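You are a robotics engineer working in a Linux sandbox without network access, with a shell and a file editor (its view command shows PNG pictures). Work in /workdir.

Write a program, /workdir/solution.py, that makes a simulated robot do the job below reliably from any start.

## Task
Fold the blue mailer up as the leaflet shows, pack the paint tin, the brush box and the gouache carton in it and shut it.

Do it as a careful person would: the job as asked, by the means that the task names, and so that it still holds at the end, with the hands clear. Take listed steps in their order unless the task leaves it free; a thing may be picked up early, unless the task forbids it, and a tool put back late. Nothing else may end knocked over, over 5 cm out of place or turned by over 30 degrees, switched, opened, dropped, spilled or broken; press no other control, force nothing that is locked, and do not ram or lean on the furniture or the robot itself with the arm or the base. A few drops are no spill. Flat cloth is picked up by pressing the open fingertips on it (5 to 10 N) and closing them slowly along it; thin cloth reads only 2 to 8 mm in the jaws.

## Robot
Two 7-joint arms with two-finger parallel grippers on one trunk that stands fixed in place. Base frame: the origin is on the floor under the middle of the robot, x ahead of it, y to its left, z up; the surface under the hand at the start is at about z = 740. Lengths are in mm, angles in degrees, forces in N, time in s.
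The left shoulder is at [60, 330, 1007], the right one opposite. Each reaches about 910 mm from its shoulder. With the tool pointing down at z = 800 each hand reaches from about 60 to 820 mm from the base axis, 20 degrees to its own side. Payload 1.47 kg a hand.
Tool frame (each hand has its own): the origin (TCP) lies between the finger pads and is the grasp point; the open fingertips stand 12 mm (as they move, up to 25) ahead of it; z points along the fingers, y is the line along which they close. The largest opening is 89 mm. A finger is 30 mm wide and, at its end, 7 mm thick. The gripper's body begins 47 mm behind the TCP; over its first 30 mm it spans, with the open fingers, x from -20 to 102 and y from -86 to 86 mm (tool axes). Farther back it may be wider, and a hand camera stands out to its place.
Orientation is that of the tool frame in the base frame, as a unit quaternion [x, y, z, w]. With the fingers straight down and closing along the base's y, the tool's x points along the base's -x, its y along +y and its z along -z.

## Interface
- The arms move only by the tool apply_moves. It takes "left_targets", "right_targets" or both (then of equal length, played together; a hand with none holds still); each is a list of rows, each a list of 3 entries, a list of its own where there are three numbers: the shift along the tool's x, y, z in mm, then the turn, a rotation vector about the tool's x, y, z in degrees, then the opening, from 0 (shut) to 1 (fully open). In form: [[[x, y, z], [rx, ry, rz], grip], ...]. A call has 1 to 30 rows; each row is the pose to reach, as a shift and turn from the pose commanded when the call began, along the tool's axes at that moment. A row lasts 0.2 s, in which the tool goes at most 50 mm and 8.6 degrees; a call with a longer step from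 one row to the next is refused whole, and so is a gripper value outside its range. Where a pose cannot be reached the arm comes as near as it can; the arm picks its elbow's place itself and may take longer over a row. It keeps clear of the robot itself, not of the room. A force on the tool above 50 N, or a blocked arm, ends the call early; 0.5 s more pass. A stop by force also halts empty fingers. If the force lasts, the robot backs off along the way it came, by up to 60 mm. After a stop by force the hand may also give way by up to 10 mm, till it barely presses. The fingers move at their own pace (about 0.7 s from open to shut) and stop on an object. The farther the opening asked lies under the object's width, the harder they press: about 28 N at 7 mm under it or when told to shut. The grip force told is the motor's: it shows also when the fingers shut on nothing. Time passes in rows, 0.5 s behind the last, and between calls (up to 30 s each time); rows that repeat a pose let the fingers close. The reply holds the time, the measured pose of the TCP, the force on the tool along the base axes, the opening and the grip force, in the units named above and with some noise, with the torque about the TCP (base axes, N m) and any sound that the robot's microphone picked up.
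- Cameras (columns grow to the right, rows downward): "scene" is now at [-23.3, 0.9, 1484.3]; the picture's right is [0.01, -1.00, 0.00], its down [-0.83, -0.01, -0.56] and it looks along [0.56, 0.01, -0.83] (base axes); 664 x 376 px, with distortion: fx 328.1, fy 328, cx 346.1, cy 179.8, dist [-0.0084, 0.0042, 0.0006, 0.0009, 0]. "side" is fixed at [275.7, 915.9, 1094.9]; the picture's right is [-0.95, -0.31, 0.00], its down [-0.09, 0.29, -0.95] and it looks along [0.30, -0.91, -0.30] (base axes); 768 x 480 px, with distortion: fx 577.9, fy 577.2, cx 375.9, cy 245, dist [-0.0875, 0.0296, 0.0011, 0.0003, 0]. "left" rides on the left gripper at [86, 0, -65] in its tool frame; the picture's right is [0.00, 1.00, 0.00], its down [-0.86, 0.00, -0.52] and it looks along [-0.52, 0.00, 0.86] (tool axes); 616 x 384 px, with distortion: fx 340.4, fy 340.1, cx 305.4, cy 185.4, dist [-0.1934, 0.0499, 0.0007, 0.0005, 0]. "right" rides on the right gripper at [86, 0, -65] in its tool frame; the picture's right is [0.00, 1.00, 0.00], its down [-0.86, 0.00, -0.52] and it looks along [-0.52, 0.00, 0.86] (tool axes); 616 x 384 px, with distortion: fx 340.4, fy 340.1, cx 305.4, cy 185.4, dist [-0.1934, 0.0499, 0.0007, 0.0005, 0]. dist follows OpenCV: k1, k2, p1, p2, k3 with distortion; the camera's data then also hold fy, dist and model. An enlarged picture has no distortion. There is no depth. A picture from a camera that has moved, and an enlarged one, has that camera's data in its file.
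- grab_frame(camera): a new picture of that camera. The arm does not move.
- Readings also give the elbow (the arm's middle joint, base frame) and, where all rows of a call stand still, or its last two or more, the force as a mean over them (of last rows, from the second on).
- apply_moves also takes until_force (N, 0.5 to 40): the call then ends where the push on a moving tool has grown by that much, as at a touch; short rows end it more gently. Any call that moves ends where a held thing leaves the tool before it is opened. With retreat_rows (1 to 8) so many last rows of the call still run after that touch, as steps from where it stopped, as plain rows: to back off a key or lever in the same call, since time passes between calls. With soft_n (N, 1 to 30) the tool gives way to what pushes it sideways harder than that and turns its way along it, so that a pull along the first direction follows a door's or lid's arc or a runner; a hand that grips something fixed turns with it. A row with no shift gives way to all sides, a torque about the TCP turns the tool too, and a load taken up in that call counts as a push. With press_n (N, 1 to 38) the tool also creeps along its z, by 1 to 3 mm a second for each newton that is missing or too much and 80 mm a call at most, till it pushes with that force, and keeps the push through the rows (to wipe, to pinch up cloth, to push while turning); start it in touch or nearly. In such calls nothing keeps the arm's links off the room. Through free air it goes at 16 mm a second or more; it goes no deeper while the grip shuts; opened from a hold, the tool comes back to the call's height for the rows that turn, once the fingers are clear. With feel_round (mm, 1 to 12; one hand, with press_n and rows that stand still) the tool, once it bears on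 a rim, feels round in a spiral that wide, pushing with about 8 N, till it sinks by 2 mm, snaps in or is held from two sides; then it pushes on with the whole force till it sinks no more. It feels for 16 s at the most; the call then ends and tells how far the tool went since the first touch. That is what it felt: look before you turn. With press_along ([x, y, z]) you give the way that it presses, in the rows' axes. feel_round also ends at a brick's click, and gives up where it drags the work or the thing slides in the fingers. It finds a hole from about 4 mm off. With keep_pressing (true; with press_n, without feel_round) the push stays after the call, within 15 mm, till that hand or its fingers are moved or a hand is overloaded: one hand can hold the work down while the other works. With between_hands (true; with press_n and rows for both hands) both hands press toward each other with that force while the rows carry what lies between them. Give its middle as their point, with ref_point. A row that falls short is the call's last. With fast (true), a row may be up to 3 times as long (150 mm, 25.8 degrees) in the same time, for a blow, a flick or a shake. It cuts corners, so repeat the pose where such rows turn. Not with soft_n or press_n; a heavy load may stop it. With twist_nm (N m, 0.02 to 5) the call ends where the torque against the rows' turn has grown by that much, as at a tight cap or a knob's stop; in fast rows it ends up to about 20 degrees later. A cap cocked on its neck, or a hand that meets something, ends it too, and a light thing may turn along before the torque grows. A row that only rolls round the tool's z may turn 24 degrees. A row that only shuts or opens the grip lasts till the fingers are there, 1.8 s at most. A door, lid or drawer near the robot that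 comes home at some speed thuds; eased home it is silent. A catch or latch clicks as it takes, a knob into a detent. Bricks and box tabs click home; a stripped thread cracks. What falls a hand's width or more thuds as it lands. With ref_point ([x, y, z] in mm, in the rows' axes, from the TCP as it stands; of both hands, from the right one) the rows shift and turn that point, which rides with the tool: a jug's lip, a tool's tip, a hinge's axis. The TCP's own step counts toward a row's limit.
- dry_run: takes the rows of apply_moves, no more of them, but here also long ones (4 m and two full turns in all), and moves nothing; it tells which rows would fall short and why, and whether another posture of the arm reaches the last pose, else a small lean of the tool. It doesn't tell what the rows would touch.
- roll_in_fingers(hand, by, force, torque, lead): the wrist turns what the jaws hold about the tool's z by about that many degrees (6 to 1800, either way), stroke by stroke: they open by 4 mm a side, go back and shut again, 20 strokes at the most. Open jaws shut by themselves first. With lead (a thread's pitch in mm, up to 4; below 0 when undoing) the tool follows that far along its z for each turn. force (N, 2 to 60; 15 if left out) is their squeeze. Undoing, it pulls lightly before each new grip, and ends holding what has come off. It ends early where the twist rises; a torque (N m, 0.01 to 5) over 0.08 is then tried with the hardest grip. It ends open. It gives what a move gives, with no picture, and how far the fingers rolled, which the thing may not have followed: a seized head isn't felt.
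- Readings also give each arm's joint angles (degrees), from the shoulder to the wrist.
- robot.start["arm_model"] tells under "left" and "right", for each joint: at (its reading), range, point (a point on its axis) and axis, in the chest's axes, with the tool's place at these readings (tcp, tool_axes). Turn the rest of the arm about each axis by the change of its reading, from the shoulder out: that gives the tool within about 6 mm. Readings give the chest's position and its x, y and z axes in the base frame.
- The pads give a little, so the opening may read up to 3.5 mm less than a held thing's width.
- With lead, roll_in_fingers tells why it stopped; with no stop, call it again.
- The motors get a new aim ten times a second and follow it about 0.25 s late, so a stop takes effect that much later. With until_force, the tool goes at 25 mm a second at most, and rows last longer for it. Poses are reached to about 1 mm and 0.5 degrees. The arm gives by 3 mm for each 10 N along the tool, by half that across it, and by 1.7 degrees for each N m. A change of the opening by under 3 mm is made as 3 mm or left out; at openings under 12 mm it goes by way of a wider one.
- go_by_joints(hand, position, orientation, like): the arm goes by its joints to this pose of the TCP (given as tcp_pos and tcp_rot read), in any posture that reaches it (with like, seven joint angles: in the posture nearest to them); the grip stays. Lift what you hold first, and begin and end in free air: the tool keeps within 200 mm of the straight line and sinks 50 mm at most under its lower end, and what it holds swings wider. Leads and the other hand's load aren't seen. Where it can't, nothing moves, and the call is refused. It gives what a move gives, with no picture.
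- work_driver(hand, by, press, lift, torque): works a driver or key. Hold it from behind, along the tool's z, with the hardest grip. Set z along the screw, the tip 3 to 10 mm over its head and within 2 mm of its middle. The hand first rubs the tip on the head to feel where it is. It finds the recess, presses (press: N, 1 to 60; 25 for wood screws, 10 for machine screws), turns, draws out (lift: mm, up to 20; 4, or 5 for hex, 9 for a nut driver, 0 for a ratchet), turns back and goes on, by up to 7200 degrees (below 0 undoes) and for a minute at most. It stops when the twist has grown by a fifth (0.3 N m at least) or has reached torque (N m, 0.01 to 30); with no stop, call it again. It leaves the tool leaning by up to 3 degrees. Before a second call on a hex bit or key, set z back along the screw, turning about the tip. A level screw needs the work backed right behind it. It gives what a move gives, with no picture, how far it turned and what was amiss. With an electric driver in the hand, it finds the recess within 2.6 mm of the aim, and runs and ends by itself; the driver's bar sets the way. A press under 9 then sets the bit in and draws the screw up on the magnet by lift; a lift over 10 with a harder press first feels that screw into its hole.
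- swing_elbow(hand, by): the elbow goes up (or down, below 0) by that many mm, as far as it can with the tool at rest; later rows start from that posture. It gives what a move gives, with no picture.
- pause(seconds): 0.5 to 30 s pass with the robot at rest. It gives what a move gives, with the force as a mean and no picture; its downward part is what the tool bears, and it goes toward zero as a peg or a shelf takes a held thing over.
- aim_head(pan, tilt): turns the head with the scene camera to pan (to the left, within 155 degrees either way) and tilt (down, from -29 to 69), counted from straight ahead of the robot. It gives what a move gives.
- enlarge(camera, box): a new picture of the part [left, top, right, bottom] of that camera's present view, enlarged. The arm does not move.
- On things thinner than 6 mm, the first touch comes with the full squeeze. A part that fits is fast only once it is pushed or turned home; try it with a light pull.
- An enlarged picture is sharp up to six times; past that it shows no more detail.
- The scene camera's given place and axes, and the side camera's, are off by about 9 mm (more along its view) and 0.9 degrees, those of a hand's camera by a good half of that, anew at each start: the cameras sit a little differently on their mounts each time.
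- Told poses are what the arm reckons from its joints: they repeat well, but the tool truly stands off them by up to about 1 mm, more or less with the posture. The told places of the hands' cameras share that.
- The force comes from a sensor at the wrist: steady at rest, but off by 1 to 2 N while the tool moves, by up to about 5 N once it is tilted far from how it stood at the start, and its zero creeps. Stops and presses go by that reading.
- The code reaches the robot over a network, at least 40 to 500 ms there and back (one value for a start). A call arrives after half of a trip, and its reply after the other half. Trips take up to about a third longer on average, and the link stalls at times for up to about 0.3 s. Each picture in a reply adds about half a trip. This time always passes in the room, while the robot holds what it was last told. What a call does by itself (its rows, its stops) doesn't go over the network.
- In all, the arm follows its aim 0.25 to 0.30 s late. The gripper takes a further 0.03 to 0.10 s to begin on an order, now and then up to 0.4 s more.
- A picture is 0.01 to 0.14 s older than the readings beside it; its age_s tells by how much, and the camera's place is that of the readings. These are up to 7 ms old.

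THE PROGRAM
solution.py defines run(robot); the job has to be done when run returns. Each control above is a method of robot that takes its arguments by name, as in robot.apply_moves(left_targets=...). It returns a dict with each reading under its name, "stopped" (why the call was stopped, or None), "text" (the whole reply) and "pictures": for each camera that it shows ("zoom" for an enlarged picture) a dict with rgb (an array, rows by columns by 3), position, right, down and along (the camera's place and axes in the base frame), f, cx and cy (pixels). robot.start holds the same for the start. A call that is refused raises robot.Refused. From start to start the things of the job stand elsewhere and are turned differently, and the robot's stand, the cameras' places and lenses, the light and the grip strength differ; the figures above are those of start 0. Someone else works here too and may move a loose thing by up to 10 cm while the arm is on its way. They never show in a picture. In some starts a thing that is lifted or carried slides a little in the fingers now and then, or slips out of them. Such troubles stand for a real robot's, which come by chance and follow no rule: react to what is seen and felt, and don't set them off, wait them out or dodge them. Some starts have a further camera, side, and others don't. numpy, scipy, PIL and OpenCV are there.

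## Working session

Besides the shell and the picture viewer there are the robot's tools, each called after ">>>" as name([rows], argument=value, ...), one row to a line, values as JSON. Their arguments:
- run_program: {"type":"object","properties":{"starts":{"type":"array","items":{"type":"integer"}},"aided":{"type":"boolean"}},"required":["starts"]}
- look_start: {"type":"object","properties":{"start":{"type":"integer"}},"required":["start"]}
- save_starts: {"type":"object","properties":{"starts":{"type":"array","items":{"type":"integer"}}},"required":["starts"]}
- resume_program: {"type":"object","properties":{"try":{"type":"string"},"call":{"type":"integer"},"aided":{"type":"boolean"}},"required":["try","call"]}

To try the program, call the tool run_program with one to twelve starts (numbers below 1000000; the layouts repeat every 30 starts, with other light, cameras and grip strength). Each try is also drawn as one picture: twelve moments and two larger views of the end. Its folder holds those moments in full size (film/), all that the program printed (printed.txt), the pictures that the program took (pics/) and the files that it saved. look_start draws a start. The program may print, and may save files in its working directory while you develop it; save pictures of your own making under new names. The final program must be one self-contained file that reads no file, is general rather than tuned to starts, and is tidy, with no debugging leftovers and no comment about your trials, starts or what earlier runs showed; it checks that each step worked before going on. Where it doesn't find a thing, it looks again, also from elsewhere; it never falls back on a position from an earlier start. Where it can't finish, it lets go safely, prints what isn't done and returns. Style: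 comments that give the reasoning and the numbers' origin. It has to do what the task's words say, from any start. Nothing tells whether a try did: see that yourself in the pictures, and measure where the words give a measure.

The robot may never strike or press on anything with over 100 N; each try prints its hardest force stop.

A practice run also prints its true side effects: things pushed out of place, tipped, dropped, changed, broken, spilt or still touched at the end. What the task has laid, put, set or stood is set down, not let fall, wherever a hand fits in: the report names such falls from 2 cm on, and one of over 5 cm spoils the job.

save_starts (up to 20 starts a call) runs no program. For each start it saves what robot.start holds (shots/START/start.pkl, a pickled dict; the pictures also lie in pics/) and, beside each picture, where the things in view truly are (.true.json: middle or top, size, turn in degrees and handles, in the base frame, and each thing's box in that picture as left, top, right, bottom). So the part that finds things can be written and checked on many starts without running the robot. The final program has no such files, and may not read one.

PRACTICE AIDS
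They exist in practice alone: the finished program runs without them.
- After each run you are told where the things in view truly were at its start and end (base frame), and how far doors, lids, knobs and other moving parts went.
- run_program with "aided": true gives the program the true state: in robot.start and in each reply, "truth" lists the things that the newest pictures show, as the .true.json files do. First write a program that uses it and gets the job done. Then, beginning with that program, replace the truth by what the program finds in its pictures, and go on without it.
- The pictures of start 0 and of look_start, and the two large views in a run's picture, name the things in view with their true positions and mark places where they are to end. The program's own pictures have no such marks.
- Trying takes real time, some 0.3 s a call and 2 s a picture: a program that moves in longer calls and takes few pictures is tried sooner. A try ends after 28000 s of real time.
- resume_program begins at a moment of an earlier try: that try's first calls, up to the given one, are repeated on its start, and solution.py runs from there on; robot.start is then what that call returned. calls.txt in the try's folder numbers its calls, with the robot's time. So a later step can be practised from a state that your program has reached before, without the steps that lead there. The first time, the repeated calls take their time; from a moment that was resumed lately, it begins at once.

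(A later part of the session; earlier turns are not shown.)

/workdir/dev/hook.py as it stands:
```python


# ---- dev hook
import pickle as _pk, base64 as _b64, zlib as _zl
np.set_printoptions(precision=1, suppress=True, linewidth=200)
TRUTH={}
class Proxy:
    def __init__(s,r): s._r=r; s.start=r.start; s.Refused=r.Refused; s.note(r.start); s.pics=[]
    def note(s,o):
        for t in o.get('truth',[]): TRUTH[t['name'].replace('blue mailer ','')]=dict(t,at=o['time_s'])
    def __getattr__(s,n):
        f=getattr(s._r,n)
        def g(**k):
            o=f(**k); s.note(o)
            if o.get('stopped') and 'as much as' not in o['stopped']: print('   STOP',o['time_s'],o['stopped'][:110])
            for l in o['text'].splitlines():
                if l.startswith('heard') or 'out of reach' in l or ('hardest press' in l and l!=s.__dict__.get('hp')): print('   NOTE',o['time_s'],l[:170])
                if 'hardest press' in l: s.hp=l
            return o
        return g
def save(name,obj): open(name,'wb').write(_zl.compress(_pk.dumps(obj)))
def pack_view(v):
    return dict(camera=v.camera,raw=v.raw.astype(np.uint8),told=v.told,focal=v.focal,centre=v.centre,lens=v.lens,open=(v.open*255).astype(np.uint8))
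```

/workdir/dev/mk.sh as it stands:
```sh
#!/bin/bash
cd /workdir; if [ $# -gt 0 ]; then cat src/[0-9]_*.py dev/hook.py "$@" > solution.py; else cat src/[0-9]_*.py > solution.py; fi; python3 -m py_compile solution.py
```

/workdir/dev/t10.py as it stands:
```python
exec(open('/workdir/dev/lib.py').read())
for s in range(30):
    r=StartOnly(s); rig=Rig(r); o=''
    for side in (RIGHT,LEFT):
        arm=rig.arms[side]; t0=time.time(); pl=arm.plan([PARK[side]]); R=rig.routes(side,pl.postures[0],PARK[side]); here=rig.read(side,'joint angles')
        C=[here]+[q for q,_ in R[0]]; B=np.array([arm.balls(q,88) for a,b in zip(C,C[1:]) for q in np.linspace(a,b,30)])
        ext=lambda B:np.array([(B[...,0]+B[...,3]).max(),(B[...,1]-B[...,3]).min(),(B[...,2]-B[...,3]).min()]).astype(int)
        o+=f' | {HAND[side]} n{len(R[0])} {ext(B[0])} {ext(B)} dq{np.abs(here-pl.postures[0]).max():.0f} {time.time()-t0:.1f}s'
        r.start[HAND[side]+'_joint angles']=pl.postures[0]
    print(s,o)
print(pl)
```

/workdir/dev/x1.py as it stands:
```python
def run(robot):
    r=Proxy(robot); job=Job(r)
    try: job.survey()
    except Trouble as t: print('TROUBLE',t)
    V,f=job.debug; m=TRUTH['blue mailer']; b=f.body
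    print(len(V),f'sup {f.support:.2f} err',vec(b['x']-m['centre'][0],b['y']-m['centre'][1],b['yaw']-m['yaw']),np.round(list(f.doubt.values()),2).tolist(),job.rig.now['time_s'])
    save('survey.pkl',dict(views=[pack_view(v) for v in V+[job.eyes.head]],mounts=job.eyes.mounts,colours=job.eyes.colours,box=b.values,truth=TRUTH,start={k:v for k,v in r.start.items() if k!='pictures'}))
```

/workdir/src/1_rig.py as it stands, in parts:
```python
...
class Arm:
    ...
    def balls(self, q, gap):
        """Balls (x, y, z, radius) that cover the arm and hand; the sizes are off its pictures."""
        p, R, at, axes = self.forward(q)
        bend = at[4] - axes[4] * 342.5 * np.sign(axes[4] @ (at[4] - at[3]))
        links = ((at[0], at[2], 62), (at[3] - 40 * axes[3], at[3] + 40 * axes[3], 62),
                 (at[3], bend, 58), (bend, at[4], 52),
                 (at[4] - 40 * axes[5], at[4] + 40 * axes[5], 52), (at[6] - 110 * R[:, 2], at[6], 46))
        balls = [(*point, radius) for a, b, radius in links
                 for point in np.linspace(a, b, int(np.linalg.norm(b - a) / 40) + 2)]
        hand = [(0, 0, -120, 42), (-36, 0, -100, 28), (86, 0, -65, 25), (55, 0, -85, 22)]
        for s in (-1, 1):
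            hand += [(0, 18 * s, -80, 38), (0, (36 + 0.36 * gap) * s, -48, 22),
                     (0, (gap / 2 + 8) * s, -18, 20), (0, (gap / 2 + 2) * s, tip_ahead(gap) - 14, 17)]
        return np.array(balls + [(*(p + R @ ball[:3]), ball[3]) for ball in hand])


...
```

```bash
cd /workdir; sed -i 's|np.linspace(a, b, int(np.linalg.norm(b - a) / 40) + 2)\]|np.linspace(a, b, round(np.linalg.norm(b - a) / 40) + 1)]|' src/1_rig.py; python3 dev/t10.py; dev/mk.sh dev/x1.py
```

```text
0  | right n1 [ 467 -506  944] [ 484 -506  944] dq115 0.1s | left n1 [494  83 944] [530  83 944] dq81 0.0s
1  | right n1 [ 534 -499  945] [ 534 -499  945] dq124 0.1s | left n1 [511  29 945] [550  29 945] dq78 0.0s
2  | right n1 [ 439 -602  945] [ 475 -602  945] dq101 0.0s | left n1 [447 -13 945] [536 -13 945] dq74 0.0s
3  | right n1 [ 502 -457  945] [ 505 -471  945] dq111 0.1s | left n1 [466 139 945] [508 139 945] dq82 0.0s
4  | right n1 [ 493 -462  945] [ 498 -466  945] dq114 0.1s | left n1 [486  97 945] [525  97 945] dq82 0.0s
5  | right n1 [ 480 -457  945] [ 491 -457  945] dq120 0.1s | left n1 [471 128 945] [513 128 945] dq83 0.0s
6  | right n1 [ 495 -459  945] [ 500 -466  945] dq114 0.1s | left n1 [464 142 945] [505 142 945] dq80 0.0s
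7  | right n1 [ 497 -460  945] [ 501 -468  945] dq113 0.1s | left n1 [513 168 945] [518 168 945] dq94 0.1s
8  | right n1 [ 605 -420  944] [ 605 -443  944] dq126 0.1s | left n1 [483 104 944] [522 104 944] dq82 0.0s
9  | right n1 [ 489 -457  944] [ 496 -460  944] dq117 0.1s | left n1 [479 114 944] [511 114 944] dq106 0.1s
10  | right n1 [ 494 -459  945] [ 500 -466  945] dq114 0.1s | left n1 [488  95 945] [526  95 945] dq82 0.0s
11  | right n1 [ 492 -461  944] [ 498 -465  944] dq115 0.1s | left n1 [482 104 944] [516 104 944] dq103 0.1s
12  | right n1 [ 514 -414  944] [ 515 -445  944] dq112 0.1s | left n1 [445 171 944] [493 171 944] dq86 0.0s
13  | right n1 [ 590 -511  945] [ 590 -511  903] dq112 0.1s | left n1 [491  88 945] [528  88 945] dq81 0.0s
14  | right n1 [ 514 -411  945] [ 516 -445  945] dq112 0.1s | left n1 [579  17 945] [579  17 814] dq199 0.1s
15  | right n1 [ 427 -562  944] [ 475 -562  944] dq113 0.1s | left n1 [448 -15 944] [537 -15 944] dq74 0.0s
16  | right n1 [ 547 -555  945] [ 547 -555  945] dq122 0.1s | left n1 [450 -22 945] [539 -22 945] dq69 0.0s
17  | right n1 [ 508 -440  944] [ 510 -463  944] dq111 0.1s | left n1 [648 180 944] [648 180 944] dq150 0.1s
18  | right n1 [ 548 -505  945] [ 548 -507  945] dq121 0.1s | left n1 [499  64 945] [537  64 945] dq80 0.0s
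19  | right n1 [ 492 -459  945] [ 498 -464  945] dq115 0.1s | left n1 [473 126 945] [513 126 945] dq82 0.0s
20  | right n1 [ 439 -602  944] [ 475 -602  944] dq101 0.1s | left n1 [453 -51 944] [549 -51 944] dq67 0.0s
21  | right n1 [ 365 -599  945] [ 475 -599  945] dq101 0.0s | left n1 [552 -24 945] [584 -24 945] dq74 0.0s
22  | right n1 [ 649 -435  945] [ 649 -443  945] dq129 0.1s | left n1 [474 123 945] [514 123 945] dq80 0.0s
23  | right n1 [ 434 -459  945] [ 481 -460  945] dq108 0.1s | left n1 [583 114 945] [583 114 945] dq144 0.1s
24  | right n1 [ 479 -459  945] [ 491 -459  945] dq120 0.1s | left n1 [497  74 945] [530  74 945] dq108 0.1s
25  | right n1 [ 436 -461  944] [ 483 -463  944] dq106 0.1s | left n1 [487  97 944] [525  97 944] dq85 0.0s
26  | right n1 [ 544 -479  945] [ 544 -490  945] dq118 0.1s | left n1 [613  98 945] [613  98 945] dq153 0.1s
27  | right n1 [ 446 -445  944] [ 489 -458  944] dq103 0.0s | left n1 [449 166 944] [487 166 944] dq106 0.0s
28  | right n1 [ 505 -479  944] [ 505 -495  944] dq104 0.1s | left n1 [607 159 944] [608 152 841] dq106 0.1s
29  | right n1 [ 505 -450  945] [ 506 -468  945] dq111 0.1s | left n1 [500  64 945] [537  64 945] dq79 0.0s
Plan(score=np.float64(30.0), postures=array([[-27.3, -20.8,   0. , 128.2,   0. ,  72.5, -72.3]]))
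```

>>> run_program(starts=[14,13,20,4,16,23], aided=true)

```text
start 14: the program crashed; ended at 11 s after 4 calls; force stops 0; side effects: none; picture: runs/049_start14/film.png
truly, at the start (base frame, mm): blue mailer middle [429.0, 302.0, 741.0], turned -121.0 degrees; paint tin middle [449.0, -116.0, 757.0], turned -79.0 degrees; blue mailer inside top [433.0, 300.0, 743.0], turned -121.0 degrees; brush box middle [373.0, -131.0, 757.0], turned -79.0 degrees; gouache carton middle [307.0, -144.0, 757.0], turned -79.0 degrees; blue mailer left outer wall middle [501.0, 420.0, 741.0], turned to 0.0 degrees (shut 90.0, open 0.0); blue mailer left wall top middle [521.0, 452.0, 741.0], turned to 0.0 degrees (shut 90.0, open 0.0); blue mailer left back ear middle [577.0, 362.0, 741.0], turned to 0.0 degrees (shut 90.0, open 0.0); blue mailer left inner wall middle [540.0, 484.0, 741.0], turned to 0.0 degrees (shut 90.0, open 0.0); goods board middle [381.0, -130.0, 744.0], turned -79.0 degrees; blue mailer left front ear middle [415.0, 460.0, 741.0], turned to -0.0 degrees (shut 90.0, open 0.0); blue mailer back wall middle [512.0, 252.0, 741.0], turned to -0.0 degrees (shut 90.0, open 0.0); blue mailer left lid wing middle [654.0, 304.0, 741.0], turned to 0.0 degrees (shut 90.0, open 0.0); blue mailer front wall middle [348.0, 351.0, 741.0], turned to 0.0 degrees (shut 90.0, open 0.0); blue mailer lid middle [592.0, 203.0, 741.0], turned to 0.0 degrees (shut 90.0, open 0.0); blue mailer right lid wing middle [532.0, 102.0, 741.0], turned to 0.0 degrees (shut 90.0, open 0.0)
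truly, at the end (base frame, mm): blue mailer middle [429.0, 302.0, 741.0], turned -121.0 degrees; paint tin middle [449.0, -116.0, 757.0], turned -79.0 degrees; blue mailer inside top [433.0, 300.0, 743.0], turned -121.0 degrees; brush box middle [373.0, -131.0, 757.0], turned -79.0 degrees; gouache carton middle [307.0, -144.0, 757.0], turned -79.0 degrees; blue mailer left front ear middle [415.0, 460.0, 741.0], turned to -0.0 degrees (shut 90.0, open 0.0); blue mailer left outer wall middle [501.0, 420.0, 741.0], turned to 0.0 degrees (shut 90.0, open 0.0); blue mailer left wall top middle [521.0, 452.0, 741.0], turned to 0.0 degrees (shut 90.0, open 0.0); blue mailer left inner wall middle [540.0, 484.0, 741.0], turned to 0.0 degrees (shut 90.0, open 0.0); blue mailer front wall middle [348.0, 351.0, 741.0], turned to 0.0 degrees (shut 90.0, open 0.0); goods board middle [381.0, -130.0, 744.0], turned -79.0 degrees; blue mailer left back ear middle [577.0, 362.0, 741.0], turned to 0.0 degrees (shut 90.0, open 0.0); blue mailer back wall middle [512.0, 252.0, 741.0], turned to -0.0 degrees (shut 90.0, open 0.0); blue mailer right front ear middle [282.0, 242.0, 741.0], turned to -0.0 degrees (shut 90.0, open 0.0); blue mailer right outer wall middle [358.0, 184.0, 741.0], turned to 0.0 degrees (shut 90.0, open 0.0); blue mailer left lid wing middle [654.0, 304.0, 741.0], turned to 0.0 degrees (shut 90.0, open 0.0)
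truly, parts that move: blue mailer left outer wall turns from 90 (shut) to 0 (open) degrees: 0 at the start, 0 to 0 on the way, 0 at the end; blue mailer left wall top turns from 90 (shut) to 0 (open) degrees: 0 at the start, 0 to 0 on the way, 0 at the end; blue mailer left back ear turns from 90 (shut) to 0 (open) degrees: 0 at the start, 0 to 0 on the way, 0 at the end; blue mailer left inner wall turns from 90 (shut) to 0 (open) degrees: 0 at the start, 0 to 0 on the way, 0 at the end; blue mailer left front ear turns from 90 (shut) to 0 (open) degrees: -0 at the start, -0 to -0 on the way, -0 at the end; blue mailer back wall turns from 90 (shut) to 0 (open) degrees: -0 at the start, -0 to -0 on the way, -0 at the end; blue mailer left lid wing turns from 90 (shut) to 0 (open) degrees: 0 at the start, 0 to 0 on the way, 0 at the end; blue mailer front wall turns from 90 (shut) to 0 (open) degrees: 0 at the start, 0 to 0 on the way, 0 at the end
Traceback (most recent call last):
  File "solution.py", line 986, in run
    try: job.survey()
         ~~~~~~~~~~^^
  File "solution.py", line 935, in survey
    scene = eyes.grab("scene")
  File "solution.py", line 894, in grab
    view = self.view(camera, self.rig.call("grab_frame", camera=camera)["pictures"][camera])
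                             ~~~~~~~~~~~~~^^^^^^^^^^^^^^^^^^^^^^^^^^^^^
  File "solution.py", line 263, in call
    self.now = getattr(self.robot, control)(**arguments)
               ~~~~~~~~~~~~~~~~~~~~~~~~~~~~^^^^^^^^^^^^^
  File "solution.py", line 974, in g
    o=f(**k); s.note(o)
              ~~~~~~^^^
  File "solution.py", line 970, in note
    for t in o.get('truth',[]): TRUTH[t['name'].replace('blue mailer ','')]=dict(t,at=o['time_s'])
                                                                                      ~^^^^^^^^^^
KeyError: 'time_s'

start 13: the program crashed; ended at 7 s after 4 calls; force stops 0; side effects: none; picture: runs/049_start13/film.png
truly, at the start (base frame, mm): blue mailer middle [522.0, 204.0, 741.0], turned -29.0 degrees; paint tin middle [592.0, -230.0, 757.0], turned 147.0 degrees; blue mailer inside top [524.0, 208.0, 743.0], turned -29.0 degrees; brush box middle [635.0, -165.0, 757.0], turned 147.0 degrees; gouache carton middle [672.0, -109.0, 757.0], turned 147.0 degrees; goods board middle [631.0, -171.0, 744.0], turned 147.0 degrees; blue mailer left front ear middle [364.0, 182.0, 741.0], turned to -0.0 degrees (shut 90.0, open 0.0); blue mailer front wall middle [476.0, 120.0, 741.0], turned to 0.0 degrees (shut 90.0, open 0.0); blue mailer left outer wall middle [401.0, 271.0, 741.0], turned to -0.0 degrees (shut 90.0, open 0.0); blue mailer left wall top middle [367.0, 289.0, 741.0], turned to 0.0 degrees (shut 90.0, open 0.0); blue mailer left inner wall middle [335.0, 307.0, 741.0], turned to 0.0 degrees (shut 90.0, open 0.0); blue mailer left back ear middle [455.0, 349.0, 741.0], turned to 0.0 degrees (shut 90.0, open 0.0); blue mailer back wall middle [568.0, 289.0, 741.0], turned to -0.0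 degrees (shut 90.0, open 0.0); blue mailer right front ear middle [588.0, 60.0, 741.0], turned to -0.0 degrees (shut 90.0, open 0.0); blue mailer right outer wall middle [643.0, 138.0, 741.0], turned to 0.0 degrees (shut 90.0, open 0.0); blue mailer right wall top middle [676.0, 120.0, 741.0], turned to 0.0 degrees (shut 90.0, open 0.0)
truly, at the end (base frame, mm): blue mailer middle [522.0, 204.0, 741.0], turned -29.0 degrees; paint tin middle [592.0, -230.0, 757.0], turned 147.0 degrees; blue mailer inside top [524.0, 208.0, 743.0], turned -29.0 degrees; brush box middle [635.0, -165.0, 757.0], turned 147.0 degrees; gouache carton middle [672.0, -109.0, 757.0], turned 147.0 degrees; blue mailer left lid wing middle [510.0, 428.0, 741.0], turned to 0.0 degrees (shut 90.0, open 0.0); blue mailer left back ear middle [455.0, 349.0, 741.0], turned to 0.0 degrees (shut 90.0, open 0.0); blue mailer left inner wall middle [335.0, 307.0, 741.0], turned to 0.0 degrees (shut 90.0, open 0.0); blue mailer left wall top middle [367.0, 289.0, 741.0], turned to 0.0 degrees (shut 90.0, open 0.0); blue mailer left outer wall middle [401.0, 271.0, 741.0], turned to -0.0 degrees (shut 90.0, open 0.0); blue mailer lid middle [613.0, 372.0, 741.0], turned to 0.0 degrees (shut 90.0, open 0.0); blue mailer tuck flap middle [656.0, 451.0, 741.0], turned to -0.0 degrees (shut 90.0, open 0.0); blue mailer back wall middle [568.0, 289.0, 741.0], turned to -0.0 degrees (shut 90.0, open 0.0); goods board middle [631.0, -171.0, 744.0], turned 147.0 degrees; blue mailer left front ear middle [364.0, 182.0, 741.0], turned to -0.0 degrees (shut 90.0, open 0.0)
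truly, parts that move: blue mailer left front ear turns from 90 (shut) to 0 (open) degrees: -0 at the start, -0 to -0 on the way, -0 at the end; blue mailer front wall turns from 90 (shut) to 0 (open) degrees: 0 at the start, 0 to 0 on the way, 0 at the end; blue mailer left outer wall turns from 90 (shut) to 0 (open) degrees: -0 at the start, -0 to -0 on the way, -0 at the end; blue mailer left wall top turns from 90 (shut) to 0 (open) degrees: 0 at the start, 0 to 0 on the way, 0 at the end; blue mailer left inner wall turns from 90 (shut) to 0 (open) degrees: 0 at the start, 0 to 0 on the way, 0 at the end; blue mailer left back ear turns from 90 (shut) to 0 (open) degrees: 0 at the start, 0 to 0 on the way, 0 at the end; blue mailer back wall turns from 90 (shut) to 0 (open) degrees: -0 at the start, -0 to -0 on the way, -0 at the end; blue mailer right front ear turns from 90 (shut) to 0 (open) degrees: -0 at the start, -0 to -0 on the way, -0 at the end
Traceback (most recent call last):
  File "solution.py", line 986, in run
    try: job.survey()
         ~~~~~~~~~~^^
  File "solution.py", line 935, in survey
    scene = eyes.grab("scene")
  File "solution.py", line 894, in grab
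    view = self.view(camera, self.rig.call("grab_frame", camera=camera)["pictures"][camera])
                             ~~~~~~~~~~~~~^^^^^^^^^^^^^^^^^^^^^^^^^^^^^
  File "solution.py", line 263, in call
    self.now = getattr(self.robot, control)(**arguments)
               ~~~~~~~~~~~~~~~~~~~~~~~~~~~~^^^^^^^^^^^^^
  File "solution.py", line 974, in g
    o=f(**k); s.note(o)
              ~~~~~~^^^
  File "solution.py", line 970, in note
    for t in o.get('truth',[]): TRUTH[t['name'].replace('blue mailer ','')]=dict(t,at=o['time_s'])
                                                                                      ~^^^^^^^^^^
KeyError: 'time_s'

start 20: the program crashed; ended at 6 s after 4 calls; force stops 0; side effects: none; picture: runs/049_start20/film.png
truly, at the start (base frame, mm): blue mailer middle [346.0, 109.0, 741.0], turned -120.0 degrees; paint tin middle [319.0, -327.0, 757.0], turned 87.0 degrees; blue mailer inside top [349.0, 107.0, 743.0], turned -120.0 degrees; brush box middle [397.0, -330.0, 757.0], turned 87.0 degrees; gouache carton middle [463.0, -333.0, 757.0], turned 87.0 degrees; goods board middle [389.0, -330.0, 744.0], turned 87.0 degrees; blue mailer back wall middle [429.0, 61.0, 741.0], turned to -0.0 degrees (shut 90.0, open 0.0); blue mailer right back ear middle [364.0, -49.0, 741.0], turned to 0.0 degrees (shut 90.0, open 0.0); blue mailer right outer wall middle [277.0, -10.0, 741.0], turned to 0.0 degrees (shut 90.0, open 0.0); blue mailer lid middle [511.0, 13.0, 741.0], turned to -0.0 degrees (shut 90.0, open 0.0); blue mailer right lid wing middle [452.0, -89.0, 741.0], turned to 0.0 degrees (shut 90.0, open 0.0); blue mailer right wall top middle [258.0, -43.0, 741.0], turned to 0.0 degrees (shut 90.0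, open 0.0); blue mailer left back ear middle [492.0, 172.0, 741.0], turned to 0.0 degrees (shut 90.0, open 0.0); blue mailer front wall middle [263.0, 157.0, 741.0], turned to 0.0 degrees (shut 90.0, open 0.0); blue mailer right inner wall middle [239.0, -75.0, 741.0], turned to 0.0 degrees (shut 90.0, open 0.0); blue mailer right front ear middle [200.0, 46.0, 741.0], turned to -0.0 degrees (shut 90.0, open 0.0)
truly, at the end (base frame, mm): blue mailer middle [346.0, 109.0, 741.0], turned -120.0 degrees; paint tin middle [319.0, -327.0, 757.0], turned 87.0 degrees; blue mailer inside top [349.0, 107.0, 743.0], turned -120.0 degrees; brush box middle [397.0, -330.0, 757.0], turned 87.0 degrees; gouache carton middle [463.0, -333.0, 757.0], turned 87.0 degrees; goods board middle [389.0, -330.0, 744.0], turned 87.0 degrees; blue mailer left inner wall middle [453.0, 293.0, 741.0], turned to 0.0 degrees (shut 90.0, open 0.0); blue mailer right lid wing middle [452.0, -89.0, 741.0], turned to 0.0 degrees (shut 90.0, open 0.0); blue mailer left front ear middle [328.0, 267.0, 741.0], turned to -0.0 degrees (shut 90.0, open 0.0); blue mailer left wall top middle [434.0, 261.0, 741.0], turned to 0.0 degrees (shut 90.0, open 0.0); blue mailer right back ear middle [364.0, -49.0, 741.0], turned to 0.0 degrees (shut 90.0, open 0.0); blue mailer left outer wall middle [415.0, 228.0, 741.0], turned to 0.0 degrees (shut 90.0, open 0.0); blue mailer right inner wall middle [239.0, -75.0, 741.0], turned to 0.0 degrees (shut 90.0, open 0.0); blue mailer right wall top middle [258.0, -43.0, 741.0], turned to 0.0 degrees (shut 90.0, open 0.0); blue mailer right outer wall middle [277.0, -10.0, 741.0], turned to 0.0 degrees (shut 90.0, open 0.0); yellow painting smock middle [689.0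, 682.0, 772.0], its own corners (two of the hem, then the upper outer ends) [[684.0, 761.0, 741.0], [693.0, 689.0, 741.0], [591.0, 633.0, 741.0], [766.0, 737.0, 741.0]], the middle of its top edge [667.0, 599.0, 745.0], 20% lying open
truly, parts that move: blue mailer back wall turns from 90 (shut) to 0 (open) degrees: -0 at the start, -0 to -0 on the way, -0 at the end; blue mailer right back ear turns from 90 (shut) to 0 (open) degrees: 0 at the start, 0 to 0 on the way, 0 at the end; blue mailer right outer wall turns from 90 (shut) to 0 (open) degrees: 0 at the start, 0 to 0 on the way, 0 at the end; blue mailer lid turns from 90 (shut) to 0 (open) degrees: -0 at the start, -0 to -0 on the way, -0 at the end; blue mailer right lid wing turns from 90 (shut) to 0 (open) degrees: 0 at the start, 0 to 0 on the way, 0 at the end; blue mailer right wall top turns from 90 (shut) to 0 (open) degrees: 0 at the start, 0 to 0 on the way, 0 at the end; blue mailer left back ear turns from 90 (shut) to 0 (open) degrees: 0 at the start, 0 to 0 on the way, 0 at the end; blue mailer front wall turns from 90 (shut) to 0 (open) degrees: 0 at the start, 0 to 0 on the way, 0 at the end
Traceback (most recent call last):
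  File "solution.py", line 986, in run
    try: job.survey()
         ~~~~~~~~~~^^
  File "solution.py", line 935, in survey
    scene = eyes.grab("scene")
  File "solution.py", line 894, in grab
    view = self.view(camera, self.rig.call("grab_frame", camera=camera)["pictures"][camera])
                             ~~~~~~~~~~~~~^^^^^^^^^^^^^^^^^^^^^^^^^^^^^
  File "solution.py", line 263, in call
    self.now = getattr(self.robot, control)(**arguments)
               ~~~~~~~~~~~~~~~~~~~~~~~~~~~~^^^^^^^^^^^^^
  File "solution.py", line 974, in g
    o=f(**k); s.note(o)
              ~~~~~~^^^
  File "solution.py", line 970, in note
    for t in o.get('truth',[]): TRUTH[t['name'].replace('blue mailer ','')]=dict(t,at=o['time_s'])
                                                                                      ~^^^^^^^^^^
KeyError: 'time_s'

start 4: the program crashed; ended at 8 s after 4 calls; force stops 0; side effects: none; picture: runs/049_start4/film.png
truly, at the start (base frame, mm): blue mailer middle [595.0, 258.0, 741.0], turned -88.0 degrees; paint tin middle [517.0, -137.0, 757.0], turned 2.0 degrees; blue mailer inside top [599.0, 258.0, 743.0], turned -88.0 degrees; brush box middle [520.0, -215.0, 757.0], turned 2.0 degrees; gouache carton middle [523.0, -282.0, 757.0], turned 2.0 degrees; blue mailer front wall middle [499.0, 255.0, 741.0], turned to 0.0 degrees (shut 90.0, open 0.0); blue mailer right front ear middle [505.0, 127.0, 741.0], turned to -0.0 degrees (shut 90.0, open 0.0); goods board middle [520.0, -207.0, 744.0], turned 2.0 degrees; blue mailer right outer wall middle [600.0, 120.0, 741.0], turned to 0.0 degrees (shut 90.0, open 0.0); blue mailer right wall top middle [601.0, 82.0, 741.0], turned to 0.0 degrees (shut 90.0,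 open 0.0); blue mailer left front ear middle [496.0, 382.0, 741.0], turned to -0.0 degrees (shut 90.0, open 0.0); blue mailer right inner wall middle [602.0, 45.0, 741.0], turned to 0.0 degrees (shut 90.0, open 0.0); blue mailer left outer wall middle [591.0, 396.0, 741.0], turned to 0.0 degrees (shut 90.0, open 0.0); blue mailer right back ear middle [694.0, 133.0, 741.0], turned to 0.0 degrees (shut 90.0, open 0.0); blue mailer back wall middle [691.0, 261.0, 741.0], turned to -0.0 degrees (shut 90.0, open 0.0); blue mailer left wall top middle [590.0, 434.0, 741.0], turned to 0.0 degrees (shut 90.0, open 0.0)
truly, at the end (base frame, mm): blue mailer middle [595.0, 258.0, 741.0], turned -88.0 degrees; paint tin middle [517.0, -137.0, 757.0], turned 2.0 degrees; blue mailer inside top [599.0, 258.0, 743.0], turned -88.0 degrees; brush box middle [520.0, -215.0, 757.0], turned 2.0 degrees; gouache carton middle [523.0, -282.0, 757.0], turned 2.0 degrees; blue mailer left front ear middle [496.0, 382.0, 741.0], turned to -0.0 degrees (shut 90.0, open 0.0); goods board middle [520.0, -207.0, 744.0], turned 2.0 degrees; blue mailer left inner wall middle [588.0, 471.0, 741.0], turned to 0.0 degrees (shut 90.0, open 0.0); blue mailer left wall top middle [590.0, 434.0, 741.0], turned to 0.0 degrees (shut 90.0, open 0.0); blue mailer left outer wall middle [591.0, 396.0, 741.0], turned to 0.0 degrees (shut 90.0, open 0.0); blue mailer front wall middle [499.0, 255.0, 741.0], turned to 0.0 degrees (shut 90.0, open 0.0); blue mailer left back ear middle [686.0, 388.0, 741.0], turned to 0.0 degrees (shut 90.0, open 0.0)
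truly, parts that move: blue mailer front wall turns from 90 (shut) to 0 (open) degrees: 0 at the start, 0 to 0 on the way, 0 at the end; blue mailer right front ear turns from 90 (shut) to 0 (open) degrees: -0 at the start, -0 to -0 on the way, -0 at the end; blue mailer right outer wall turns from 90 (shut) to 0 (open) degrees: 0 at the start, 0 to 0 on the way, 0 at the end; blue mailer right wall top turns from 90 (shut) to 0 (open) degrees: 0 at the start, 0 to 0 on the way, 0 at the end; blue mailer left front ear turns from 90 (shut) to 0 (open) degrees: -0 at the start, -0 to -0 on the way, -0 at the end; blue mailer right inner wall turns from 90 (shut) to 0 (open) degrees: 0 at the start, 0 to 0 on the way, 0 at the end; blue mailer left outer wall turns from 90 (shut) to 0 (open) degrees: 0 at the start, 0 to 0 on the way, 0 at the end; blue mailer right back ear turns from 90 (shut) to 0 (open) degrees: 0 at the start, 0 to 0 on the way, 0 at the end
Traceback (most recent call last):
  File "solution.py", line 986, in run
    try: job.survey()
         ~~~~~~~~~~^^
  File "solution.py", line 935, in survey
    scene = eyes.grab("scene")
  File "solution.py", line 894, in grab
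    view = self.view(camera, self.rig.call("grab_frame", camera=camera)["pictures"][camera])
                             ~~~~~~~~~~~~~^^^^^^^^^^^^^^^^^^^^^^^^^^^^^
  File "solution.py", line 263, in call
    self.now = getattr(self.robot, control)(**arguments)
               ~~~~~~~~~~~~~~~~~~~~~~~~~~~~^^^^^^^^^^^^^
  File "solution.py", line 974, in g
    o=f(**k); s.note(o)
              ~~~~~~^^^
  File "solution.py", line 970, in note
    for t in o.get('truth',[]): TRUTH[t['name'].replace('blue mailer ','')]=dict(t,at=o['time_s'])
                                                                                      ~^^^^^^^^^^
KeyError: 'time_s'

start 16: the program crashed; ended at 7 s after 4 calls; force stops 0; side effects: none; picture: runs/049_start16/film.png
truly, at the start (base frame, mm): blue mailer middle [452.0, 117.0, 741.0], turned -150.0 degrees; paint tin middle [398.0, -225.0, 757.0], turned 7.0 degrees; blue mailer inside top [454.0, 113.0, 743.0], turned -150.0 degrees; brush box middle [407.0, -302.0, 757.0], turned 7.0 degrees; gouache carton middle [415.0, -369.0, 757.0], turned 7.0 degrees; goods board middle [406.0, -294.0, 744.0], turned 7.0 degrees; blue mailer right outer wall middle [332.0, 48.0, 741.0], turned to 0.0 degrees (shut 90.0, open 0.0); blue mailer right wall top middle [299.0, 30.0, 741.0], turned to 0.0 degrees (shut 90.0, open 0.0); blue mailer right back ear middle [388.0, -29.0, 741.0], turned to 0.0 degrees (shut 90.0, open 0.0); blue mailer right front ear middle [295.0, 136.0, 741.0], turned to -0.0 degrees (shut 90.0, open 0.0); blue mailer back wall middle [500.0, 33.0, 741.0], turned to -0.0 degrees (shut 90.0, open 0.0); blue mailer right inner wall middle [267.0, 11.0, 741.0], turned to 0.0 degrees (shut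 90.0, open 0.0); blue mailer front wall middle [405.0, 200.0, 741.0], turned to 0.0 degrees (shut 90.0, open 0.0); blue mailer right lid wing middle [444.0, -107.0, 741.0], turned to 0.0 degrees (shut 90.0, open 0.0); blue mailer tuck flap middle [591.0, -128.0, 741.0], turned to -0.0 degrees (shut 90.0, open 0.0); blue mailer lid middle [546.0, -49.0, 741.0], turned to 0.0 degrees (shut 90.0, open 0.0)
truly, at the end (base frame, mm): blue mailer middle [452.0, 117.0, 741.0], turned -150.0 degrees; paint tin middle [398.0, -225.0, 757.0], turned 7.0 degrees; blue mailer inside top [454.0, 113.0, 743.0], turned -150.0 degrees; brush box middle [407.0, -302.0, 757.0], turned 7.0 degrees; gouache carton middle [415.0, -369.0, 757.0], turned 7.0 degrees; goods board middle [406.0, -294.0, 744.0], turned 7.0 degrees; blue mailer right lid wing middle [444.0, -107.0, 741.0], turned to 0.0 degrees (shut 90.0, open 0.0); blue mailer left front ear middle [516.0, 262.0, 741.0], turned to -0.0 degrees (shut 90.0, open 0.0); blue mailer tuck flap middle [591.0, -128.0, 741.0], turned to -0.0 degrees (shut 90.0, open 0.0); blue mailer right back ear middle [388.0, -29.0, 741.0], turned to 0.0 degrees (shut 90.0, open 0.0); blue mailer front wall middle [405.0, 200.0, 741.0], turned to 0.0 degrees (shut 90.0, open 0.0); blue mailer lid middle [546.0, -49.0, 741.0], turned to 0.0 degrees (shut 90.0, open 0.0); blue mailer right inner wall middle [267.0, 11.0, 741.0], turned to 0.0 degrees (shut 90.0, open 0.0); blue mailer right wall top middle [299.0, 30.0, 741.0], turned to 0.0 degrees (shut 90.0, open 0.0)
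truly, parts that move: blue mailer right outer wall turns from 90 (shut) to 0 (open) degrees: 0 at the start, 0 to 0 on the way, 0 at the end; blue mailer right wall top turns from 90 (shut) to 0 (open) degrees: 0 at the start, 0 to 0 on the way, 0 at the end; blue mailer right back ear turns from 90 (shut) to 0 (open) degrees: 0 at the start, 0 to 0 on the way, 0 at the end; blue mailer right front ear turns from 90 (shut) to 0 (open) degrees: -0 at the start, -0 to -0 on the way, -0 at the end; blue mailer back wall turns from 90 (shut) to 0 (open) degrees: -0 at the start, -0 to -0 on the way, -0 at the end; blue mailer right inner wall turns from 90 (shut) to 0 (open) degrees: 0 at the start, 0 to 0 on the way, 0 at the end; blue mailer front wall turns from 90 (shut) to 0 (open) degrees: 0 at the start, 0 to 0 on the way, 0 at the end; blue mailer right lid wing turns from 90 (shut) to 0 (open) degrees: 0 at the start, 0 to 0 on the way, 0 at the end
Traceback (most recent call last):
  File "solution.py", line 986, in run
    try: job.survey()
         ~~~~~~~~~~^^
  File "solution.py", line 935, in survey
    scene = eyes.grab("scene")
  File "solution.py", line 894, in grab
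    view = self.view(camera, self.rig.call("grab_frame", camera=camera)["pictures"][camera])
                             ~~~~~~~~~~~~~^^^^^^^^^^^^^^^^^^^^^^^^^^^^^
  File "solution.py", line 263, in call
    self.now = getattr(self.robot, control)(**arguments)
               ~~~~~~~~~~~~~~~~~~~~~~~~~~~~^^^^^^^^^^^^^
  File "solution.py", line 974, in g
    o=f(**k); s.note(o)
              ~~~~~~^^^
  File "solution.py", line 970, in note
    for t in o.get('truth',[]): TRUTH[t['name'].replace('blue mailer ','')]=dict(t,at=o['time_s'])
                                                                                      ~^^^^^^^^^^
KeyError: 'time_s'

start 23: the program crashed; ended at 9 s after 4 calls; force stops 0; side effects: none; picture: runs/049_start23/film.png
truly, at the start (base frame, mm): blue mailer middle [345.0, 241.0, 741.0], turned -103.0 degrees; paint tin middle [371.0, -191.0, 757.0], turned 69.0 degrees; blue mailer inside top [349.0, 240.0, 743.0], turned -103.0 degrees; brush box middle [443.0, -220.0, 757.0], turned 69.0 degrees; gouache carton middle [506.0, -244.0, 757.0], turned 69.0 degrees; blue mailer lid middle [531.0, 197.0, 741.0], turned to 0.0 degrees (shut 90.0, open 0.0); blue mailer back wall middle [439.0, 219.0, 741.0], turned to -0.0 degrees (shut 90.0, open 0.0); blue mailer tuck flap middle [619.0, 176.0, 741.0], turned to -0.0 degrees (shut 90.0, open 0.0); blue mailer left lid wing middle [558.0, 312.0, 741.0], turned to 0.0 degrees (shut 90.0, open 0.0); blue mailer right lid wing middle [504.0, 82.0, 741.0], turned to 0.0 degrees (shut 90.0, open 0.0); blue mailer left back ear middle [467.0, 343.0, 741.0], turned to 0.0 degrees (shut 90.0, open 0.0); blue mailer right back ear middle [408.0, 95.0, 741.0], turned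 to 0.0 degrees (shut 90.0, open 0.0); blue mailer left outer wall middle [377.0, 376.0, 741.0], turned to 0.0 degrees (shut 90.0, open 0.0); blue mailer right outer wall middle [313.0, 107.0, 741.0], turned to 0.0 degrees (shut 90.0, open 0.0); blue mailer left wall top middle [386.0, 412.0, 741.0], turned to 0.0 degrees (shut 90.0, open 0.0); blue mailer right wall top middle [305.0, 70.0, 741.0], turned to 0.0 degrees (shut 90.0, open 0.0)
truly, at the end (base frame, mm): blue mailer middle [345.0, 241.0, 741.0], turned -103.0 degrees; paint tin middle [371.0, -191.0, 757.0], turned 69.0 degrees; blue mailer inside top [349.0, 240.0, 743.0], turned -103.0 degrees; brush box middle [443.0, -220.0, 757.0], turned 69.0 degrees; gouache carton middle [506.0, -244.0, 757.0], turned 69.0 degrees; blue mailer left inner wall middle [395.0, 449.0, 741.0], turned to 0.0 degrees (shut 90.0, open 0.0); blue mailer left wall top middle [386.0, 412.0, 741.0], turned to 0.0 degrees (shut 90.0, open 0.0); blue mailer left outer wall middle [377.0, 376.0, 741.0], turned to 0.0 degrees (shut 90.0, open 0.0); goods board middle [436.0, -217.0, 744.0], turned 69.0 degrees; blue mailer left front ear middle [283.0, 387.0, 741.0], turned to -0.0 degrees (shut 90.0, open 0.0); blue mailer left back ear middle [467.0, 343.0, 741.0], turned to 0.0 degrees (shut 90.0, open 0.0); blue mailer left lid wing middle [558.0, 312.0, 741.0], turned to 0.0 degrees (shut 90.0, open 0.0); blue mailer front wall middle [252.0, 264.0, 741.0], turned to 0.0 degrees (shut 90.0, open 0.0); blue mailer back wall middle [439.0, 219.0, 741.0], turned to -0.0 degrees (shut 90.0, open 0.0); blue mailer lid middle [531.0, 197.0, 741.0], turned to 0.0 degrees (shut 90.0, open 0.0)
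truly, parts that move: blue mailer lid turns from 90 (shut) to 0 (open) degrees: 0 at the start, 0 to 0 on the way, 0 at the end; blue mailer back wall turns from 90 (shut) to 0 (open) degrees: -0 at the start, -0 to -0 on the way, -0 at the end; blue mailer tuck flap turns from 90 (shut) to 0 (open) degrees: -0 at the start, -0 to -0 on the way, -0 at the end; blue mailer left lid wing turns from 90 (shut) to 0 (open) degrees: 0 at the start, 0 to 0 on the way, 0 at the end; blue mailer right lid wing turns from 90 (shut) to 0 (open) degrees: 0 at the start, 0 to 0 on the way, 0 at the end; blue mailer left back ear turns from 90 (shut) to 0 (open) degrees: 0 at the start, 0 to 0 on the way, 0 at the end; blue mailer right back ear turns from 90 (shut) to 0 (open) degrees: 0 at the start, 0 to 0 on the way, 0 at the end; blue mailer left outer wall turns from 90 (shut) to 0 (open) degrees: 0 at the start, 0 to 0 on the way, 0 at the end
Traceback (most recent call last):
  File "solution.py", line 986, in run
    try: job.survey()
         ~~~~~~~~~~^^
  File "solution.py", line 935, in survey
    scene = eyes.grab("scene")
  File "solution.py", line 894, in grab
    view = self.view(camera, self.rig.call("grab_frame", camera=camera)["pictures"][camera])
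                             ~~~~~~~~~~~~~^^^^^^^^^^^^^^^^^^^^^^^^^^^^^
  File "solution.py", line 263, in call
    self.now = getattr(self.robot, control)(**arguments)
               ~~~~~~~~~~~~~~~~~~~~~~~~~~~~^^^^^^^^^^^^^
  File "solution.py", line 974, in g
    o=f(**k); s.note(o)
              ~~~~~~^^^
  File "solution.py", line 970, in note
    for t in o.get('truth',[]): TRUTH[t['name'].replace('blue mailer ','')]=dict(t,at=o['time_s'])
                                                                                      ~^^^^^^^^^^
KeyError: 'time_s'
```

```bash
cd /workdir; ls; ls src dev; wc -l src/* dev/*.py; cat dev/mk.sh; cat dev/hook.py; cat dev/x1.py
```

```text
__pycache__
dev
pics
runs
shots
solution.py
src
start0
view
dev:
base.py
e1.py
e10.py
e11.py
e12.py
e13.py
e2.py
e3.py
e4.py
e5.py
e6.py
e7.py
e8.py
e9.py
fitk.py
hook.py
kin.py
lay.py
lib.py
mk.sh
mont.py
out.sh
rect.py
steps.py
summ.py
t1.py
t10.py
t2.py
t3.py
t4.py
t5.py
t6.py
t7.py
t8.py
t9.py
x1.py

src:
1_rig.py
2_bodies.py
3_sight.py
4_job.py
  426 src/1_rig.py
  142 src/2_bodies.py
  341 src/3_sight.py
   51 src/4_job.py
  155 dev/base.py
   23 dev/e1.py
   11 dev/e10.py
    5 dev/e11.py
   10 dev/e12.py
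   12 dev/e13.py
   15 dev/e2.py
   26 dev/e3.py
   15 dev/e4.py
   16 dev/e5.py
   14 dev/e6.py
   13 dev/e7.py
    9 dev/e8.py
   10 dev/e9.py
   12 dev/fitk.py
   23 dev/hook.py
   75 dev/kin.py
    6 dev/lay.py
   26 dev/lib.py
   11 dev/mont.py
   17 dev/rect.py
  206 dev/steps.py
   12 dev/summ.py
    7 dev/t1.py
   11 dev/t10.py
   19 dev/t2.py
   12 dev/t3.py
   17 dev/t4.py
   17 dev/t5.py
   23 dev/t6.py
   10 dev/t7.py
   25 dev/t8.py
   13 dev/t9.py
    7 dev/x1.py
 1843 total
#!/bin/bash
cd /workdir; if [ $# -gt 0 ]; then cat src/[0-9]_*.py dev/hook.py "$@" > solution.py; else cat src/[0-9]_*.py > solution.py; fi; python3 -m py_compile solution.py


# ---- dev hook
import pickle as _pk, base64 as _b64, zlib as _zl
np.set_printoptions(precision=1, suppress=True, linewidth=200)
TRUTH={}
class Proxy:
    def __init__(s,r): s._r=r; s.start=r.start; s.Refused=r.Refused; s.note(r.start); s.pics=[]
    def note(s,o):
        for t in o.get('truth',[]): TRUTH[t['name'].replace('blue mailer ','')]=dict(t,at=o['time_s'])
    def __getattr__(s,n):
        f=getattr(s._r,n)
        def g(**k):
            o=f(**k); s.note(o)
            if o.get('stopped') and 'as much as' not in o['stopped']: print('   STOP',o['time_s'],o['stopped'][:110])
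            for l in o['text'].splitlines():
                if l.startswith('heard') or 'out of reach' in l or ('hardest press' in l and l!=s.__dict__.get('hp')): print('   NOTE',o['time_s'],l[:170])
                if 'hardest press' in l: s.hp=l
            return o
        return g
def save(name,obj): open(name,'wb').write(_zl.compress(_pk.dumps(obj)))
def pack_view(v):
    return dict(camera=v.camera,raw=v.raw.astype(np.uint8),told=v.told,focal=v.focal,centre=v.centre,lens=v.lens,open=(v.open*255).astype(np.uint8))
def run(robot):
    r=Proxy(robot); job=Job(r)
    try: job.survey()
    except Trouble as t: print('TROUBLE',t)
    V,f=job.debug; m=TRUTH['blue mailer']; b=f.body
    print(len(V),f'sup {f.support:.2f} err',vec(b['x']-m['centre'][0],b['y']-m['centre'][1],b['yaw']-m['yaw']),np.round(list(f.doubt.values()),2).tolist(),job.rig.now['time_s'])
    save('survey.pkl',dict(views=[pack_view(v) for v in V+[job.eyes.head]],mounts=job.eyes.mounts,colours=job.eyes.colours,box=b.values,truth=TRUTH,start={k:v for k,v in r.start.items() if k!='pictures'}))
```

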